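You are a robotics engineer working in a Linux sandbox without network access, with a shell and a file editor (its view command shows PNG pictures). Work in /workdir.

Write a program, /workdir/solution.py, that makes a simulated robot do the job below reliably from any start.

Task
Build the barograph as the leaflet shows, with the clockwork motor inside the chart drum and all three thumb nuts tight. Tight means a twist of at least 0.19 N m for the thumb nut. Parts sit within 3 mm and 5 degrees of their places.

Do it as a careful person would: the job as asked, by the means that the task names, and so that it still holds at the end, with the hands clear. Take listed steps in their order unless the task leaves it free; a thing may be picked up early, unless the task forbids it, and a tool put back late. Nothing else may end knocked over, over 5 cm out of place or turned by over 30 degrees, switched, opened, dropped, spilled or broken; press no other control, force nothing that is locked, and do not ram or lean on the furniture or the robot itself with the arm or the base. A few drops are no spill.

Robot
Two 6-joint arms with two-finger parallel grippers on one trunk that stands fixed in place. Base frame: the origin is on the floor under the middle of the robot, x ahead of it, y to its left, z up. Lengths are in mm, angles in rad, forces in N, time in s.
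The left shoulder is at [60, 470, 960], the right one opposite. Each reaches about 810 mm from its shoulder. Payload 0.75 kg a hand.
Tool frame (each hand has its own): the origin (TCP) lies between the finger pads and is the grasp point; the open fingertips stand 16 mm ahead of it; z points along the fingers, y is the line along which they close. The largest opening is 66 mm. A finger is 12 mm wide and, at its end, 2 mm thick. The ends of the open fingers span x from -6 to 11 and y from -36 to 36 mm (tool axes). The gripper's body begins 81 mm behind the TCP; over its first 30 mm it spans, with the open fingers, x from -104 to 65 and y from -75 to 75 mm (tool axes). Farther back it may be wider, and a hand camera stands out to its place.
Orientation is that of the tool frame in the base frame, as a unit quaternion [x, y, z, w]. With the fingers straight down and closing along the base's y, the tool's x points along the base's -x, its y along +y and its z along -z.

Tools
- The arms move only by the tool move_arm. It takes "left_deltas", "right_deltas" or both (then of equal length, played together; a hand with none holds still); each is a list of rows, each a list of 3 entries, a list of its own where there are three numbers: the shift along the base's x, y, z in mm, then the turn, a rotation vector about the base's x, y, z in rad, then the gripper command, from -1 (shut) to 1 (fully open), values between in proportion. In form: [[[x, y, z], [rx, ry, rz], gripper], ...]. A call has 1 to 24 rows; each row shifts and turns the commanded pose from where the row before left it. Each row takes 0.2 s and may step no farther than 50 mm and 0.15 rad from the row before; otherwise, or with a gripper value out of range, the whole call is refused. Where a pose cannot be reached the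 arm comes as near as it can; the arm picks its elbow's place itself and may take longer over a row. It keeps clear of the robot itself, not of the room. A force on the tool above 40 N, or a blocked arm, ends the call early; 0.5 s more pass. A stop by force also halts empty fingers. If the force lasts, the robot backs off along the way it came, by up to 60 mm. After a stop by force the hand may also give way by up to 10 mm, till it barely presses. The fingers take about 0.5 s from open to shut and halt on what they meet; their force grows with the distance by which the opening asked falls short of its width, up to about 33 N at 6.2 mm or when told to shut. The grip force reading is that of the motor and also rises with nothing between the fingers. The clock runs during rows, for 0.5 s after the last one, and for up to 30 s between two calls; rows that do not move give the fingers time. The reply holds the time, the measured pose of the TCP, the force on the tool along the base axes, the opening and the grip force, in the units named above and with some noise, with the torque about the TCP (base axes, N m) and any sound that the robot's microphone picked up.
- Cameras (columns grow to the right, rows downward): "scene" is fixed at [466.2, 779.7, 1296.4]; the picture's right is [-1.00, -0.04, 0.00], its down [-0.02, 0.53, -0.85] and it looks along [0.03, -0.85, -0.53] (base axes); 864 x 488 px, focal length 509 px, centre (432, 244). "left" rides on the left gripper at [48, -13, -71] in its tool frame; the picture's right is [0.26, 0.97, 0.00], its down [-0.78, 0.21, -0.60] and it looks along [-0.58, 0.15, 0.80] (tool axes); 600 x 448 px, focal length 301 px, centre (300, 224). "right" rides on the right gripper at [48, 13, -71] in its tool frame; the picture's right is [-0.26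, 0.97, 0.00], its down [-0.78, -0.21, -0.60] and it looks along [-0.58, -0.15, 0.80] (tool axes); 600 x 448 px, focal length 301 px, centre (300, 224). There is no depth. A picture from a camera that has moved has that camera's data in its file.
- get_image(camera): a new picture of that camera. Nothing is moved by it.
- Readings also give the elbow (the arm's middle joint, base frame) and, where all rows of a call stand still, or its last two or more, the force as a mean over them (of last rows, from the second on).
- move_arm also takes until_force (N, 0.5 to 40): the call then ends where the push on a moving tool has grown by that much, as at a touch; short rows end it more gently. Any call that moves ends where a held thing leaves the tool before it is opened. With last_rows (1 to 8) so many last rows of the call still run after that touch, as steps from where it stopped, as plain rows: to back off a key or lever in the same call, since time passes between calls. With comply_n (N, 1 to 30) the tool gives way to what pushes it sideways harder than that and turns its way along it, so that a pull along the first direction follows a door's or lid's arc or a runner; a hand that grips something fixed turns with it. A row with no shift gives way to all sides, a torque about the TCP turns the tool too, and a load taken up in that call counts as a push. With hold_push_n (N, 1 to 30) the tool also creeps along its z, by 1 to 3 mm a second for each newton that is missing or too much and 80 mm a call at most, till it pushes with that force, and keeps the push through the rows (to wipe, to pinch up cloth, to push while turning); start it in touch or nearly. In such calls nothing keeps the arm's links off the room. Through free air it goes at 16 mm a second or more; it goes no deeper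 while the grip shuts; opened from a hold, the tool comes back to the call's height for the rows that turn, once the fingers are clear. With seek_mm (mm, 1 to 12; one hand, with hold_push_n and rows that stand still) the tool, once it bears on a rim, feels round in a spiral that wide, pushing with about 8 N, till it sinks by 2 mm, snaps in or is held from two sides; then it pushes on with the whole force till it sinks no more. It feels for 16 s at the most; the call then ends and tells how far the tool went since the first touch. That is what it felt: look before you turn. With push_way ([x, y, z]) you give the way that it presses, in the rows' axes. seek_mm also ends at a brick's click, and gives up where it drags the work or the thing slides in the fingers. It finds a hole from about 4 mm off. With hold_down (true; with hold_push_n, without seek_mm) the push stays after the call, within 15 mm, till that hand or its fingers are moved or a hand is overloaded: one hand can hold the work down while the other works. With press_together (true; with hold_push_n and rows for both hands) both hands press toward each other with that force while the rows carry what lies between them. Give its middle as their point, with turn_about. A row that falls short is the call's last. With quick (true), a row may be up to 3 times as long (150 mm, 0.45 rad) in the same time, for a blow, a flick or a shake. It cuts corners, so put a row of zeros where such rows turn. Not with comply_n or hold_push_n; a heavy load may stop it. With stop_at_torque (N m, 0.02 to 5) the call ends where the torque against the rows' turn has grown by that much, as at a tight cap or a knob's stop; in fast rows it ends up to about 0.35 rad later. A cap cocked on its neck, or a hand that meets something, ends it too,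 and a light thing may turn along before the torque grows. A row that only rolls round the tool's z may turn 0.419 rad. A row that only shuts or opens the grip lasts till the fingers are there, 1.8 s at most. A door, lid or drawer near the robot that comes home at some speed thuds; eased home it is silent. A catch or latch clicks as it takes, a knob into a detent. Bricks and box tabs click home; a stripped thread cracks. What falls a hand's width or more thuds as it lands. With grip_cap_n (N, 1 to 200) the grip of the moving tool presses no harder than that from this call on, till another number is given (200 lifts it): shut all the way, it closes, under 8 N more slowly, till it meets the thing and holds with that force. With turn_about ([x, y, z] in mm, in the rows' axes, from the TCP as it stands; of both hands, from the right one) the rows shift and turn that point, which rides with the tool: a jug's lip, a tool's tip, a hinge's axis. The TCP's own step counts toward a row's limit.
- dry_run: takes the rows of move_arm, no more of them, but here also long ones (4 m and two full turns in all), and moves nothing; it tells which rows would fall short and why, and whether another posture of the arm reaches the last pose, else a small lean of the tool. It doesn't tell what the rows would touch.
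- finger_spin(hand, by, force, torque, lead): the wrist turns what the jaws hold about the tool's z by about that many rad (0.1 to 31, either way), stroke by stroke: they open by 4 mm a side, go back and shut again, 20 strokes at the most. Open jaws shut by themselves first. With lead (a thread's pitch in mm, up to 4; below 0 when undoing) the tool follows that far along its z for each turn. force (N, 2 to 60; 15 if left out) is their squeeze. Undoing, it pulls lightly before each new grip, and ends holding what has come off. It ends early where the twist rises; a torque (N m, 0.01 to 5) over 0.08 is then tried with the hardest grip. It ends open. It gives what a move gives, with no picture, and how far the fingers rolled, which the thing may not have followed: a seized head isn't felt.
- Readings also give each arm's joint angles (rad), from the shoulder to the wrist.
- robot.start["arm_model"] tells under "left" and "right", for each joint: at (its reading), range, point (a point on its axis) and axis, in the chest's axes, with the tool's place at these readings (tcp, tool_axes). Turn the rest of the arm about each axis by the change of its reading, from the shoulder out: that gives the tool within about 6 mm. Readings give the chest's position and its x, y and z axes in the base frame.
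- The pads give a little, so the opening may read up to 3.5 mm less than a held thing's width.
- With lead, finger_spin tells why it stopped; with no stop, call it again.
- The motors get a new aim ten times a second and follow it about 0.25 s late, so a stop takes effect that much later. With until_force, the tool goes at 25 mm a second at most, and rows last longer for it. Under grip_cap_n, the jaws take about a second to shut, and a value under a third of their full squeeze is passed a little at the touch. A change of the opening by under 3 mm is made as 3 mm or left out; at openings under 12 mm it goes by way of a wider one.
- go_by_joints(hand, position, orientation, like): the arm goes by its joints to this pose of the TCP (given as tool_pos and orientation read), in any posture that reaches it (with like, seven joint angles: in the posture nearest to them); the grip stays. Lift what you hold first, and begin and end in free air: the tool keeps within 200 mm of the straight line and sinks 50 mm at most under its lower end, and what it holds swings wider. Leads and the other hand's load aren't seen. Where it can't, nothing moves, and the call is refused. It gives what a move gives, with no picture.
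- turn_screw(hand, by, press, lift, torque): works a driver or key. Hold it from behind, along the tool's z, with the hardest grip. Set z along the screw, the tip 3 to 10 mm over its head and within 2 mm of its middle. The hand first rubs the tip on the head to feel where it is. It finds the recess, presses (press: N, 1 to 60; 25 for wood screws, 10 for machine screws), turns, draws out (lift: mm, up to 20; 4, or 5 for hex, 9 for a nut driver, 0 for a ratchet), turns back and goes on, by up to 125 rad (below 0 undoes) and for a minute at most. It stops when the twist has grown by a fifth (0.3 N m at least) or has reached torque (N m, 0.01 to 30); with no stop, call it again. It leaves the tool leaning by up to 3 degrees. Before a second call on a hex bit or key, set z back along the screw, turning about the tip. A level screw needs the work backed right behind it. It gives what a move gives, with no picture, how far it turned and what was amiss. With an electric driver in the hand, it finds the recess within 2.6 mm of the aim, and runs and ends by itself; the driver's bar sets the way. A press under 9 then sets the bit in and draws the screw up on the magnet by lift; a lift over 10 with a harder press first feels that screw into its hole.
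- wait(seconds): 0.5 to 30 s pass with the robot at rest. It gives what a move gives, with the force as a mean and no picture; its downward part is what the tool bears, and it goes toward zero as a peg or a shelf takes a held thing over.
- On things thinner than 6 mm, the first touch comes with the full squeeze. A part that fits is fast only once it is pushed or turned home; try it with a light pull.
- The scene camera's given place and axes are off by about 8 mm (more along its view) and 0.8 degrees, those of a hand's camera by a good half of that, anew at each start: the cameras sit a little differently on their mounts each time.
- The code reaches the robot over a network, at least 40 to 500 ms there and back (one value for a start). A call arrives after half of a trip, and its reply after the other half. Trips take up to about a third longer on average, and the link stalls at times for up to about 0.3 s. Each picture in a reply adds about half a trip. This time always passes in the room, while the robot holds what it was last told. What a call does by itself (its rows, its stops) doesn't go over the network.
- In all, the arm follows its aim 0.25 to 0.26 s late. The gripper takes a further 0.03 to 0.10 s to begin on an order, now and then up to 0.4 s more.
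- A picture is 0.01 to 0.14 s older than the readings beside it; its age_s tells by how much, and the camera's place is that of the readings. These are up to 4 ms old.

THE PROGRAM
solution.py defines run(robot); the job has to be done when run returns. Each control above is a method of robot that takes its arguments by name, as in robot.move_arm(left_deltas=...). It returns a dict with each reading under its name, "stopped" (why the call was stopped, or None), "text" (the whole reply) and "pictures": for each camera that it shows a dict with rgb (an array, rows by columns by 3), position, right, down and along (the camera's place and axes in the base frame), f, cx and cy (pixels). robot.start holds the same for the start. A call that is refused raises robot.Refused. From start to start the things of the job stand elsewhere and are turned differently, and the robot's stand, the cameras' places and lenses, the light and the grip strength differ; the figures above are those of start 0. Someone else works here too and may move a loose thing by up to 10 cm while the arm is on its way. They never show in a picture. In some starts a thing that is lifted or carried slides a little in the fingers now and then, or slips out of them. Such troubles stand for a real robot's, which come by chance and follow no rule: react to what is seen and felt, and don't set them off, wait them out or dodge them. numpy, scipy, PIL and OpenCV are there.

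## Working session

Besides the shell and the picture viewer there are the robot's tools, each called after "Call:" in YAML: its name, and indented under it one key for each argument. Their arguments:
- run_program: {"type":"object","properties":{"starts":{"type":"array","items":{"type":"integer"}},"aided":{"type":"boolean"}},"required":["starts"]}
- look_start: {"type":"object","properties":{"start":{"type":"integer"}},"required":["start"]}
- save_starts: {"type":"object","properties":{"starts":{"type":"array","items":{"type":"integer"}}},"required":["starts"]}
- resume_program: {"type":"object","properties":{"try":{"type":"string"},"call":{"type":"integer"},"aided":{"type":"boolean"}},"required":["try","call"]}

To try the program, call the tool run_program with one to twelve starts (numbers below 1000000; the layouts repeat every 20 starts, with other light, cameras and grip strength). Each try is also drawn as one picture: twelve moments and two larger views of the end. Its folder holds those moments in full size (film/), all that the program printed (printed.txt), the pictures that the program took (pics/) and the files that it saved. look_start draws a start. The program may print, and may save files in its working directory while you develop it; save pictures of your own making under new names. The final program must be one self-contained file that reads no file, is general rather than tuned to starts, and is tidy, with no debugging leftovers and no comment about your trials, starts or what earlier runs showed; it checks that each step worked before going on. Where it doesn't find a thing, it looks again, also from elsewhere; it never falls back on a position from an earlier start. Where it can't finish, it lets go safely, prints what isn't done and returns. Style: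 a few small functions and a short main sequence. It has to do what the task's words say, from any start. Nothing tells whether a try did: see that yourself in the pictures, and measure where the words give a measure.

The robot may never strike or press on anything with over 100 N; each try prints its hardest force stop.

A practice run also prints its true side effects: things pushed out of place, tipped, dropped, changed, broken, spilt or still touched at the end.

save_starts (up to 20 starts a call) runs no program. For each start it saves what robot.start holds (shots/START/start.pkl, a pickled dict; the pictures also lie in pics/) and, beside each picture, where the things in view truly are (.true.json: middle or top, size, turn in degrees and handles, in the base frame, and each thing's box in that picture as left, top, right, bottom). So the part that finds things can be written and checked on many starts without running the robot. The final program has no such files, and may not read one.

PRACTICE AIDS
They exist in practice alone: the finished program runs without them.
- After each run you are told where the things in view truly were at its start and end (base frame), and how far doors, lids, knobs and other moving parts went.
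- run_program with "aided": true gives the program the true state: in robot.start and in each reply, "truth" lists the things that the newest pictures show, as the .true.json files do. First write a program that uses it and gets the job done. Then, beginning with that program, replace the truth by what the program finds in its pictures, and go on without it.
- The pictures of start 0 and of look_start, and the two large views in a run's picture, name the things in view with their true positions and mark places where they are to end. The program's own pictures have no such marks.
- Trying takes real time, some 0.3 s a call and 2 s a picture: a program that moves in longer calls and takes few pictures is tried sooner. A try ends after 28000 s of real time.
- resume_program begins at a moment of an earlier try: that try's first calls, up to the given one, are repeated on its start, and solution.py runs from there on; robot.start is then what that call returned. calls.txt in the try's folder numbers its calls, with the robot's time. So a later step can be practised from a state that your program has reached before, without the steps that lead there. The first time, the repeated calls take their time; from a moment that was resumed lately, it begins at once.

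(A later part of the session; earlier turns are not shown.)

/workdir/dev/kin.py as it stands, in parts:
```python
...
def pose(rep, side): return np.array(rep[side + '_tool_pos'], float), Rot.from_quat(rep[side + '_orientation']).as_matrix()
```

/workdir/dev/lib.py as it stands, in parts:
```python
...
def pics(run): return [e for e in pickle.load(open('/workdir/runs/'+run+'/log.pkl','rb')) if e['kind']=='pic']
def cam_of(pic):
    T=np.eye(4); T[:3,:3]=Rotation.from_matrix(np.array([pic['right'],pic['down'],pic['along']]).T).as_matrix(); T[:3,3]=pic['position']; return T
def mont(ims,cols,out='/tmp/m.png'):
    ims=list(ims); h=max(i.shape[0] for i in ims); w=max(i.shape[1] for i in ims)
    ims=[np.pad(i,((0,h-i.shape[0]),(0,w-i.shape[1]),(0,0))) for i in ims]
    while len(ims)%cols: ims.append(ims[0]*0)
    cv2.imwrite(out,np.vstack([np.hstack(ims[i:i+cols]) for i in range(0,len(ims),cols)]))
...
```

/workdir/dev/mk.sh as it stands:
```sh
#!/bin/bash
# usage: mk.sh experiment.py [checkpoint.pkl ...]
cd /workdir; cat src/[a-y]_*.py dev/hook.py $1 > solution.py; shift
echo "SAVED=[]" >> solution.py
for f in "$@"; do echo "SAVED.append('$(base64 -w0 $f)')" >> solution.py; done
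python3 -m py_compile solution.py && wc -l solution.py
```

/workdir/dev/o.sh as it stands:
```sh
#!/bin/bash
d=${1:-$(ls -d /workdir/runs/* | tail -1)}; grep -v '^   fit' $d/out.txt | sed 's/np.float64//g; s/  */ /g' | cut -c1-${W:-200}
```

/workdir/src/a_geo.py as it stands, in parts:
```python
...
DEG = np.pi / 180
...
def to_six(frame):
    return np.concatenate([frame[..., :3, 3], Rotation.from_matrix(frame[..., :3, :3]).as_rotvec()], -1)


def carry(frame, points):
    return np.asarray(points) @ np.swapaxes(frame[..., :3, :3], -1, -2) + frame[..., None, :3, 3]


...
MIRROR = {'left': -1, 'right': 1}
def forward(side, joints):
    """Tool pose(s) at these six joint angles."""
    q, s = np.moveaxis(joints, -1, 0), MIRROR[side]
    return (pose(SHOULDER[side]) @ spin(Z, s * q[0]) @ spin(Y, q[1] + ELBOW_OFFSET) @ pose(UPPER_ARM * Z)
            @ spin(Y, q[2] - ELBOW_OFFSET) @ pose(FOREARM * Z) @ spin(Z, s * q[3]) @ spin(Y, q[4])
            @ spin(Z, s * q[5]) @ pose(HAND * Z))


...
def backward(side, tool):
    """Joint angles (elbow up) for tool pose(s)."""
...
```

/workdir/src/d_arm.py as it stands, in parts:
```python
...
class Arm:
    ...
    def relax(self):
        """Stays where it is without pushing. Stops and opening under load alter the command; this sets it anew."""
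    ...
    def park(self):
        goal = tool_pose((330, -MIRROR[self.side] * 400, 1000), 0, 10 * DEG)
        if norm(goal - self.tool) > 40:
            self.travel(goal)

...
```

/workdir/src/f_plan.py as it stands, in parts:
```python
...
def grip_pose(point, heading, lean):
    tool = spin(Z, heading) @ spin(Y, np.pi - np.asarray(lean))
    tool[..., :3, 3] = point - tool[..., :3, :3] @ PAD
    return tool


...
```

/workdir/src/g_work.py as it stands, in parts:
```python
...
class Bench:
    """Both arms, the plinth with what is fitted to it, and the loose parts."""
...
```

```bash
cd /workdir; W=230 dev/o.sh runs/028_start2 | grep -v '^ m\|stroke' | sed -n '/CHECKPOINT 05/,$p' | head -60; cat dev/t12.py
```

```text
CHECKPOINT 05 call 311
-- real 922 cpu 127
== capsule (20, -25) left cost 15.5 lean 30 h 22 -75 call 311
 picked left call 322 t 558 at [444.42 298.92 800.89] F [-1.3 1.5 -6.2] M [-0.23 -0.04 -0.19] w 50.9 f 28.9 held [ 8.74 0. 18.68] from [446.96 298.7 748. ]
 STOPPED 323 stopped in row 7 (left hand): the held thing left the tool; the commanded pose is now the measured one
 TEXT 323 heard: thud
 TEXT 323 stopped in row 7 (left hand): the held thing left the tool; the commanded pose is now the measured one
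!! TROUBLE fit stopped in row 7 (left hand): the held thing left the tool; the commanded pose is now the measured one pic 90 fit 349 ['left call 324 t 561 at [443.09 298.39 917.47] F [-1.5 0.4 -1.7] M [-0.04 -0.08 -0.06] w 0.0 f 1
CHECKPOINT trouble324 call 324
Trouble: stopped in row 7 (left hand): the held thing left the tool; the commanded pose is now the measured one
 sits True [0.56, 0.56, 0.31] [-0.73 -0.2 -1.62 0.07 -0.08 -0. ] ('[-0.5 -0.7 56. ] yaw 147.0 tilt 0; [-0.6 0.3 68. ] yaw -99.0 tilt 0; [-0.6 0.3 80. ] yaw 161.0 tilt 0; [-0.6 0.3 44. ] yaw -119.0 tilt 0;', ([424.0, -50.0, 812.0],
CHECKPOINT 06 call 335
-- real 966 cpu 130
== nut (20, -25) right cost 0.1 lean 0 h 15 45 call 335
 picked right call 346 t 597 at [ 418.58 -349.12 800.34] F [-0.9 -0.6 -6.9] M [ 0.07 -0.2 0.02] w 24.4 f 28.8 held [ 5.31 0. 19.54] from [ 415.61 -350.62 746.8 ]
 STOPPED 347 stopped in row 4 (right hand): the held thing left the tool; the commanded pose is now the measured one
 TEXT 347 stopped in row 4 (right hand): the held thing left the tool; the commanded pose is now the measured one
!! TROUBLE fit stopped in row 4 (right hand): the held thing left the tool; the commanded pose is now the measured one pic 94 fit 362 ['left call 348 t 568 at [329.44 399.9 998.94] F [ 6. -2.2 -0.7] M [-0.03 -0.25 0. ] w 12.0 f 0.
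CHECKPOINT trouble348 call 348
Trouble: stopped in row 4 (right hand): the held thing left the tool; the commanded pose is now the measured one
 sits False [0.59, 0.59, 0.17] [ 0.36 -0.03 0.34 0.01 0.07 -0. ] ('', ([424.0, -50.0, 812.0], -91.0))
survey room 152.0 call 403
 drum (array([630.1, 306.1, 749.2]), (0.0), array([-5., 1.]))
 beam (array([ 477.7, -360.9, 754.3]), (-3.2), array([-2., -1.]))
 pillar (array([ 618.5, -363.4, 746.3]), (0.0), array([-2., 1.]))
 pillar (array([ 622.5, -303.3, 746. ]), (0.0), array([-2., 1.]))
 nut (array([ 416.1, -292.1, 746.4]), (0.0), array([-3., -1.]))
 nut (array([459.7, 370.3, 748.2]), (0.0), array([-4., -1.]))
 nut (array([ 420. , -322. , 742.8]), (0.0), array([-3., -1.]))
 pen (array([ 538.3, -465. , 751.9]), (-4.2), array([ -8., -86.]))
CHECKPOINT survey403 call 403
== nut (20, -25) right cost 1.2 lean 0 h 98 45 call 403
 picked right call 414 t 729 at [ 414.98 -287.54 799.53] F [-2.1 -0.6 -7.1] M [ 0.08 -0.16 -0.02] w 24.4 f 28.8 held [ 4.32 0. 19.01] from [ 416.86 -291.43 746.43]
 sits True [0.52, 0.52, 0.54] [ 0.21 0.09 -0.46 -0.07 0.06 0. ] ('[ -0.6 0.3 111. ] yaw -148.0 tilt 0;', ([424.0, -50.0, 812.0], -91.0))
 sits True [0.52, 0.52, 0.58] [-0.05 0.1 -0.74 -0.05 0.03 -0. ] ('[ 0.4 0.4 105. ] yaw -157.0 tilt 0;', ([424.0, -50.0, 812.0], -91.0))
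CHECKPOINT 07 call 588
-- real 1908 cpu 192
== pillar (20, 33) right cost 3.2 lean 18 h 15 52 call 588
 picked right call 599 t 1032 at [ 619.82 -305.91 858.49] F [-2.8 -1.2 -6.4] M [ 0.12 -0.2 -0.04] w 16.3 f 29.1 held [25.03 0. 78.31] from [ 621.84 -304.28 745.53]
 sits True [0.51, 0.51, 0.62] [ 0.14 0.61 -0.33 0.13 -0.27 -0. ] ('[-0.6 0.3 76. ] yaw -61.0 tilt 0;', ([424.0, -50.0, 812.0], -91.0))
CHECKPOINT 08 call 630
-- real 2053 cpu 208
== pillar (20, -83) right cost 1.1 lean 2 h 7 52 call 630
 picked right call 641 t 1102 at [ 619.62 -364.55 861.45] F [-3.5 -1.4 -8.1] M [-0.01 -0.2 0. ] w 17.1 f 29.0 held [ 6.44 0. 82.43] from [ 617.24 -364.53 745.45]
 sits True [0.45, 0.45, 0.65] [-0.02 0.05 -0.68 0.16 -0.14 0. ] ('[ 0.5 -0.7 76. ] yaw -61.0 tilt 0;', ([424.0, -50.0, 812.0], -91.0))
CHECKPOINT 09 call 668
-- real 2197 cpu 221
== beam (20, -25) right cost 2.0 lean 0 h 87 90 call 668
 STOPPED 679 stopped in row 6 (right hand): the held thing left the tool; the commanded pose is now the measured one
!! TROUBLE fit stopped in row 6 (right hand): the held thing left the tool; the commanded pose is now the measured one pic 163 fit 627 ['left call 680 t 659 at [331.95 399.01 995.99] F [ 8.8 -3.9 2.4] M [-0.11 -0.13 0. ] w 65.7 f 
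CHECKPOINT trouble680 call 680
Trouble: stopped in row 6 (right hand): the held thing left the tool; the commanded pose is now the measured one
survey room 152.0 call 727
 drum (array([630.1, 306. , 749.4]), (0.0), array([-5., 1.]))
 beam (array([ 475.1, -361.2, 754.9]), (-3.4), array([-3., -1.]))
 nut (array([460.1, 370.7, 747.6]), (0.0), array([-4., -0.]))
 nut (array([ 419.1, -322.3, 742.9]), (0.0), array([-3., -1.]))
 pen (array([ 536.6, -465.1, 753.5]), (-4.5), array([ -8., -85.]))
CHECKPOINT survey727 call 727
== beam (20, -25) right cost 2.0 lean 0 h 87 90 call 727
from lib import *
import resource
run=sys.argv[1]; L=pics(run); cp=pickle.load(open('runs/%s/cp_survey85.pkl'%run,'rb')); P=cp['home']
V=[view(e) for e in L[14:26]]
for v in V: v.cover(PLINTH[2:],inv(v.camera)@P,2)
cells = P[:3, 3] + [(x, y, 0) for x in np.arange(-4, 5) * CELL for y in np.arange(-12, 13) * CELL]
on_plate = (abs(carry(inv(P), cells)[:, :2]) < (70, 150)).all(1)
K=kit(); t=time.process_time()
find_parts(V, K, [cell + z * Z for cell, up in zip(cells, on_plate) for z in ((PLATE,) if up else (4, 14))])
print('cpu',time.process_time()-t,'MB',resource.getrusage(0).ru_maxrss/1e3)
for p in K: print(p.name,None if p.pose is None else (p.pose[:3,3],round(yaw(p.pose)/DEG,1)))
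t=time.process_time(); print(room_in_front(V,P),time.process_time()-t,'MB',resource.getrusage(0).ru_maxrss/1e3)
```

```bash
cd /workdir; python3 - <<'EOF'
import pickle,glob
s=pickle.load(open(sorted(glob.glob('/workdir/shots/*/start.pkl'))[0],'rb'))
m=s['arm_model']['right']; print(str(m)[:1500])
EOF
cat > dev/t.py <<'EOF'
from lib import *
for run,call in (('028_start2',403),('028_start5',1196)):
    L=pics(run); idx=[i for i,e in enumerate(L) if e['call']<=call][-12:]
    print(run,idx, [(i,e['call']) for i,e in enumerate(L) if e['call']>call][:3], len(L))
L2=pics('028_start2'); L5=pics('028_start5')
i5=[i for i,e in enumerate(L5) if e['call']>1196][0]
i2=[i for i,e in enumerate(L2) if e['call']<=403][-12:]
mont([cv2.imdecode(e['png'],1)[::-1,::-1,::-1] for e in (L2[i2[6]],L2[i2[7]],L2[-2],L2[-1],L5[i5],L5[i5+1])],3)
EOF
python3 dev/t.py
```

```text
{'at': [0.91071, 0.31625, 0.0, 1.23308, -0.00175, 1.60692, 0.90914], 'range': [[-3.05433, 3.05433], [-1.81514, 1.22173], [0.0, 0.0], [0.03491, 3.10669], [-3.05433, 3.05433], [-1.8326, 2.19911], [-3.05433, 3.05433]], 'point': [[60.0, -470.0, -48.0], [60.0, -470.0, 0.0], [60.0, -470.0, 0.0], [151.9, -351.6, 266.6], [274.6, -193.6, 270.9], [335.9, -114.7, 273.0], [335.1, -116.0, 168.3]], 'axis': [[0.0, 0.0, 1.0], [-0.7899, 0.6132, 0.0], [0.0, 0.0, 0.0], [-0.7899, 0.6132, 0.0], [0.6131, 0.7897, 0.0214], [-0.7899, 0.6133, -0.0017], [-0.0077, -0.0127, -0.9999]], 'slides': [False, False, False, False, False, False, False], 'tcp': [334.4, -117.2, 73.3], 'tool_axes': [[-1.0, -0.0006, 0.007], [-0.0007, 0.9999, -0.0127], [-0.0069, -0.0127, -0.9999]]}
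028_start2 [98, 99, 100, 101, 102, 103, 104, 105, 106, 107, 108, 109] [(110, 406), (111, 408), (112, 418)] 199
028_start5 [262, 263, 264, 265, 266, 267, 268, 269, 270, 271, 272, 273] [(274, 1200), (275, 1202), (276, 1211)] 306
```

View /tmp/m.png

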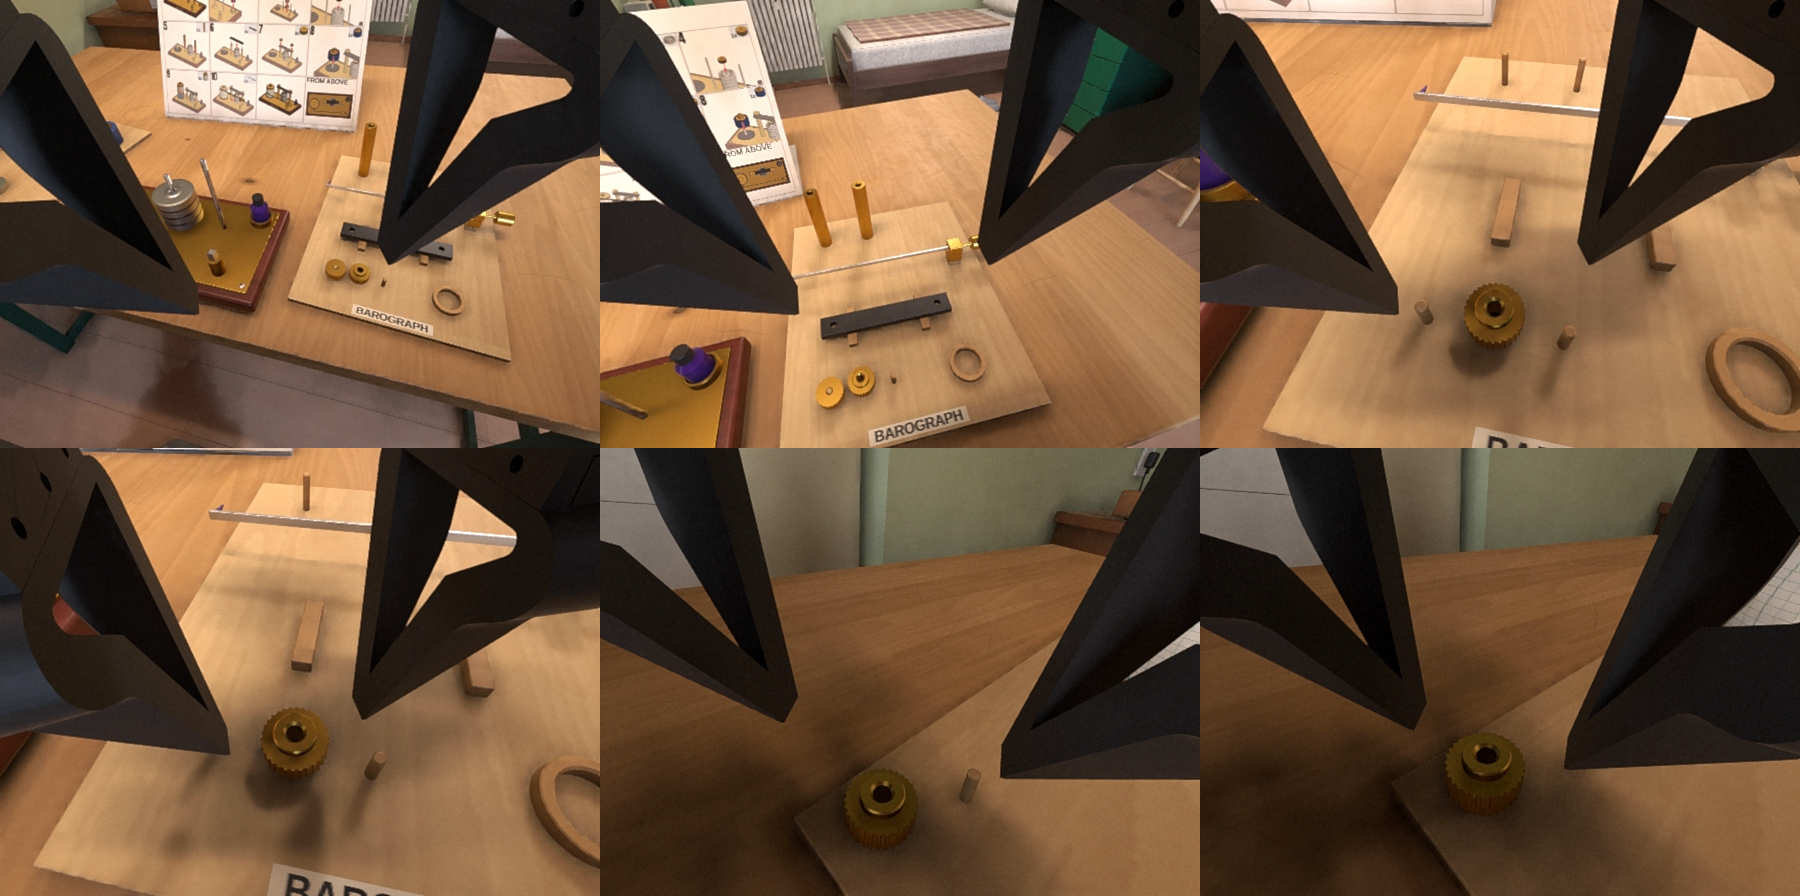

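```bash
cd /workdir; cat > dev/x16.py <<'EOF'
def main(robot):
    b = Bench(robot)
    for a in b.arms: a.relax(); a.park()
    for a in b.arms:
        for spot in ((377, -30), (377, -80), (427, 20)):
          for z, h, L in ((780, 0, 85), (780, 15, 90), (780, 180, -80), (792, 30, 65), (842, 15, 110), (842, 45, 90)):
            goal = grip_pose(np.r_[spot, z], MIRROR[a.side] * h * DEG, L * DEG); q1 = backward(a.side, pose((1000 - z) * Z) @ goal)
            tools = forward(a.side, a.joints + np.outer(np.arange(0, 11) / 10, q1 - a.joints))
            tools = list(tools) + [pose((1000 - z) * Z * t) @ goal for t in (.75, .5, .25, .1, 0)]
            rows = [[(n - o)[:3, 3].tolist(), to_six(n @ inv(o))[3:].tolist(), 1] for o, n in zip(tools, tools[1:])]
            r = robot.r.dry_run(**{a.side + '_deltas': rows})
            print(a.side, spot, z, h, L, backward(a.side, goal), r['text'][:260].replace('\n', ' | '))
EOF
dev/mk.sh dev/x16.py
```

```text
1245 solution.py
```

Call:
run_program:
  starts: [2]
  aided: true

```text
start 2: the program ran to its end; ended at 13 s after 40 calls; force stops 0; side effects: none; picture: runs/035_start2/film.png
truly, at the start (base frame, mm): aneroid capsule middle [438.0, 230.0, 754.0], turned -101.0 degrees; aneroid capsule middle [451.0, 299.0, 754.0], turned -101.0 degrees; aneroid capsule middle [512.0, 216.0, 754.0], turned -101.0 degrees; aneroid capsule middle [525.0, 285.0, 754.0], turned -101.0 degrees; aneroid capsule middle [538.0, 354.0, 754.0], turned -101.0 degrees; brass pillar middle [627.0, -304.0, 794.0], turned -94.0 degrees; brass pillar middle [623.0, -364.0, 794.0], turned -94.0 degrees; cross beam middle [483.0, -359.0, 760.0], turned -94.0 degrees; clockwork motor middle [615.0, 197.0, 772.0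], turned -101.0 degrees; chart drum middle [635.0, 305.0, 796.0], turned -101.0 degrees; pen arm middle [549.0, -379.0, 770.0], turned -94.0 degrees; ink bottle middle [414.0, -425.0, 771.0], turned -94.0 degrees; thumb nut middle [423.0, -290.0, 755.0], turned -94.0 degrees; thumb nut middle [419.0, -350.0, 755.0], turned -94.0 degrees; thumb nut middle [464.0, 371.0, 755.0], turned -101.0 degrees; barograph drum board middle [543.0, 277.0, 752.0], turned -101.0 degrees
truly, at the end (base frame, mm): aneroid capsule middle [438.0, 230.0, 754.0], turned -101.0 degrees; aneroid capsule middle [451.0, 299.0, 754.0], turned -101.0 degrees; aneroid capsule middle [512.0, 216.0, 754.0], turned -101.0 degrees; aneroid capsule middle [525.0, 285.0, 754.0], turned -101.0 degrees; aneroid capsule middle [538.0, 354.0, 754.0], turned -101.0 degrees; brass pillar middle [627.0, -304.0, 794.0], turned -94.0 degrees; brass pillar middle [623.0, -364.0, 794.0], turned -94.0 degrees; cross beam middle [483.0, -359.0, 760.0], turned -94.0 degrees; clockwork motor middle [615.0, 197.0, 772.0], turned -101.0 degrees; chart drum middle [635.0, 305.0, 796.0], turned -101.0 degrees; pen arm middle [549.0, -379.0, 770.0], turned -94.0 degrees; ink bottle middle [414.0, -425.0, 771.0], turned -94.0 degrees; thumb nut middle [423.0, -290.0, 755.0], turned -94.0 degrees; thumb nut middle [419.0, -350.0, 755.0], turned -94.0 degrees; thumb nut middle [464.0, 371.0, 755.0], turned -101.0 degrees; barograph pen board middle [517.0, -372.0, 757.0], turned -94.0 degrees
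```

```bash
cd /workdir; W=330 dev/o.sh
```

```text
left (377, -30) 780 0 85 [ 1.36 1.19 1.17 -1.66 1.36 2.36] left hand would fall short: row 13, 14, 15 (row 13: the arm would meet the robot's body; short by 12.0 mm and 0.0 rad; no clear posture reaches the last pose from here; it does with the tool turned by [-0.017, 0.367, -0.367] rad about the base axes)
left (377, -30) 780 15 90 [ 1.32 1.13 1.44 -2.01 1.3 2.63] left hand would fall short: row 13, 14, 15 (row 13: the arm would meet the robot's body; short by 24.0 mm and 0.0 rad; no clear posture reaches the last pose from here; it does with the tool turned by [0.105, 0.349, -0.367] rad about the base axes)
left (377, -30) 780 180 -80 [ 1.35 1.16 1.19 -1.6 1.29 -0.8 ] left hand would fall short: row 14, 15 (row 14: the arm would meet the robot's body; short by 23.0 mm and 0.0 rad; no clear posture reaches the last pose from here; it does with the tool turned by [0.0, 0.262, 0.0] rad about the base axes)
left (377, -30) 792 30 65 [ 1.21 0.8 1.71 -2.08 0.71 2.54] every row is in reach
left (377, -30) 842 15 110 [ 1.3 1.17 1.39 -2.2 1.59 2.64] left hand would fall short: row 13, 14, 15 (row 13: the arm would meet the robot's body; short by 38.0 mm and 0.0 rad; no clear posture reaches the last pose from here; it does with the tool turned by [0.192, -0.052, -0.489] rad about the base axes)
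left (377, -30) 842 45 90 [ 1.12 0.83 1.87 -2.77 1.16 2.99] every row is in reach
left (377, -80) 780 0 85 [ 1.38 1.37 0.76 -1.6 1.36 2.12] left hand would fall short: row 13, 14, 15 (row 13: the arm would meet the robot's body; short by 13.0 mm and 0.0 rad; no clear posture reaches the last pose from here; it does with the tool turned by [-0.017, 0.367, -0.367] rad about the base axes)
left (377, -80) 780 15 90 [ 1.34 1.24 1.15 -1.94 1.24 2.45] left hand would fall short: row 13, 14, 15 (row 13: the arm would meet the robot's body; short by 25.0 mm and 0.0 rad; no clear posture reaches the last pose from here; it does with the tool turned by [0.017, 0.0, -0.524] rad about the base axes)
left (377, -80) 780 180 -80 [ 1.37 1.34 0.79 -1.52 1.31 -1.04] left hand would fall short: row 14, 15 (row 14: the arm would meet the robot's body; short by 25.0 mm and 0.0 rad; no clear posture reaches the last pose from here; it does with the tool turned by [-0.087, 0.367, -0.367] rad about the base axes)
left (377, -80) 792 30 65 [ 1.25 0.9 1.47 -1.89 0.68 2.32] every row is in reach
left (377, -80) 842 15 110 [ 1.32 1.28 1.09 -2.17 1.5 2.48] left hand would fall short: row 13, 14, 15 (row 13: the arm would meet the robot's body; short by 39.0 mm and 0.0 rad; no clear posture reaches the last pose from here; it does with the tool turned by [0.192, -0.052, -0.489] rad about the base axes)
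left (377, -80) 842 45 90 [ 1.17 0.91 1.66 -2.69 1.05 2.9 ] every row is in reach
left (427, 20) 780 0 85 [ 1.23 1.11 1.38 -1.79 1.3 2.51] every row is in reach
left (427, 20) 780 15 90 [ 1.18 1.07 1.6 -2.17 1.29 2.76] every row is in reach
left (427, 20) 780 180 -80 [ 1.23 1.08 1.4 -1.73 1.22 -0.67] every row is in reach
left (427, 20) 792 30 65 [ 1.05 0.76 1.82 -2.33 0.68 2.7 ] every row is in reach
left (427, 20) 842 15 110 [ 1.16 1.11 1.54 -2.32 1.6 2.77] every row is in reach
left (427, 20) 842 45 90 [ 0.94 0.81 1.94 -2.97 1.19 3.08] every row is in reach
right (377, -30) 780 0 85 [ 1.33 1.06 1.51 -1.73 1.37 2.58] right hand would fall short: row 13, 14, 15 (row 13: the arm would meet the robot's body; short by 10.0 mm and 0.0 rad; no clear posture reaches the last pose from here; it does with the tool turned by [-0.017, 0.367, -0.367] rad about the base axes)
right (377, -30) 780 15 90 [ 1.28 1.04 1.72 -2.09 1.37 2.81] right hand would fall short: row 13, 14, 15 (row 13: the arm would meet the robot's body; short by 22.0 mm and 0.0 rad; no clear posture reaches the last pose from here; it does with the tool turned by [-0.14, 0.506, 0.0] rad about the base axes)
right (377, -30) 780 180 -80 [ 1.33 1.03 1.53 -1.68 1.29 -0.59] right hand would fall short: row 14, 15 (row 14: the arm would meet the robot's body; short by 24.0 mm and 0.0 rad; no clear posture reaches the last pose from here; it does with the tool turned by [0.0, 0.262, 0.0] rad about the base axes)
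right (377, -30) 792 30 65 [ 1.15 0.7 1.96 -2.28 0.78 2.74] every row is in reach
right (377, -30) 842 15 110 [ 1.26 1.07 1.67 -2.22 1.69 2.81] right hand would fall short: row 13, 14, 15 (row 13: the arm would meet the robot's body; short by 39.0 mm and 0.0 rad; no clear posture reaches the last pose from here; it does with the tool turned by [-0.017, -0.192, 0.175] rad about the base axes)
right (377, -30) 842 45 90 [ 1.05 0.77 2.08 -2.87 1.29 3.07] every row is in reach
right (377, -80) 780 0 85 [ 1.3 0.98 1.74 -1.78 1.38 2.73] right hand would fall short: row 13, 14, 15 (row 13: the arm would meet the robot's body; short by 8.0 mm and 0.0 rad; no clear posture reaches the last pose from here; it does with the tool turned by [-0.017, 0.367, -0.367] rad about the base axes)
right (377, -80) 780 15 90 [ 1.24 0.99 1.91 -2.15 1.44 2.94] right hand would fall short: row 13, 14, 15 (row 13: the arm would meet the robot's body; short by 19.0 mm and 0.0 rad; no clear posture reaches the last pose from here; it does with the tool turned by [-0.14, 0.506, 0.0] rad about the base axes)
right (377, -80) 780 180 -80 [ 1.3 0.95 1.76 -1.75 1.3 -0.43] right hand would fall short: row 14, 15 (row 14: the arm would meet the robot's body; short by 21.0 mm and 0.0 rad; no clear posture reaches the last pose from here; it does with the tool turned by [0.0, 0.262, 0.0] rad about the base axes)
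right (377, -80) 792 30 65 [ 1.09 0.64 2.14 -2.43 0.84 2.88] every row is in reach
right (377, -80) 842 15 110 [ 1.22 1.03 1.87 -2.24 1.77 2.94] right hand would fall short: row 13, 14, 15 (row 13: the arm would meet the robot's body; short by 38.0 mm and 0.0 rad; no clear posture reaches the last pose from here; it does with the tool turned by [-0.017, -0.192, 0.175] rad about the base axes)
right (377, -80) 842 45 90 [ 0.96 0.74 2.24 -2.96 1.41 3.11] right hand would fall short: row 13, 14, 15 (row 13: joint 6 at its end (1 is at the shoulder); short by 30.0 mm and 0.017 rad; another posture of the arm reaches the last pose)
right (427, 20) 780 0 85 [ 1.26 1.2 1.15 -1.73 1.29 2.36] every row is in reach
right (427, 20) 780 15 90 [ 1.21 1.14 1.41 -2.11 1.24 2.64] every row is in reach
right (427, 20) 780 180 -80 [ 1.26 1.17 1.17 -1.66 1.22 -0.81] every row is in reach
right (427, 20) 792 30 65 [ 1.1 0.82 1.66 -2.18 0.64 2.55] every row is in reach
right (427, 20) 842 15 110 [ 1.19 1.18 1.35 -2.29 1.53 2.66] every row is in reach
right (427, 20) 842 45 90 [ 1. 0.86 1.8 -2.9 1.1 3.03] every row is in reach
real 24 s cpu 0 s calls 4 pics 0
```

```bash
cd /workdir; cat > dev/t.py <<'EOF'
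from lib import *
import json
ims=[]
for n in range(20):
    s=pickle.load(open('shots/%d/start.pkl'%n,'rb')); p=s['pictures']['scene']; C=inv(cam_of(p)); im=p['rgb'][...,::-1].copy()
    t=json.load(open(glob.glob('shots/%d/**/*scene.true.json'%n,recursive=True)[0])); t=t['things'] if isinstance(t,dict) else t
    pl=[x for x in t if 'plinth' in x['name']][0]; c=np.array(pl['centre'][:2])
    for side in (1,-1):
        a=np.linspace(0,6.28,40); P=carry(C,np.c_[c[0]-130+40*np.cos(a),c[1]+side*540+40*np.sin(a),740+0*a])
        if (P[:,2]>50).all(): cv2.polylines(im,[(P[:,:2]/P[:,2:]*p['f']+[p['cx'],p['cy']]).astype('i4')],True,(0,255,0),2)
    ims.append(cv2.resize(im,None,fx=.5,fy=.5,interpolation=cv2.INTER_AREA))
mont(ims,4)
EOF
python3 dev/t.py
```

```text
Traceback (most recent call last):
  File "/workdir/dev/t.py", line 7, in <module>
    pl=[x for x in t if 'plinth' in x['name']][0]; c=np.array(pl['centre'][:2])
       ~~~~~~~~~~~~~~~~~~~~~~~~~~~~~~~~~~~~~~~^^^
IndexError: list index out of range
```

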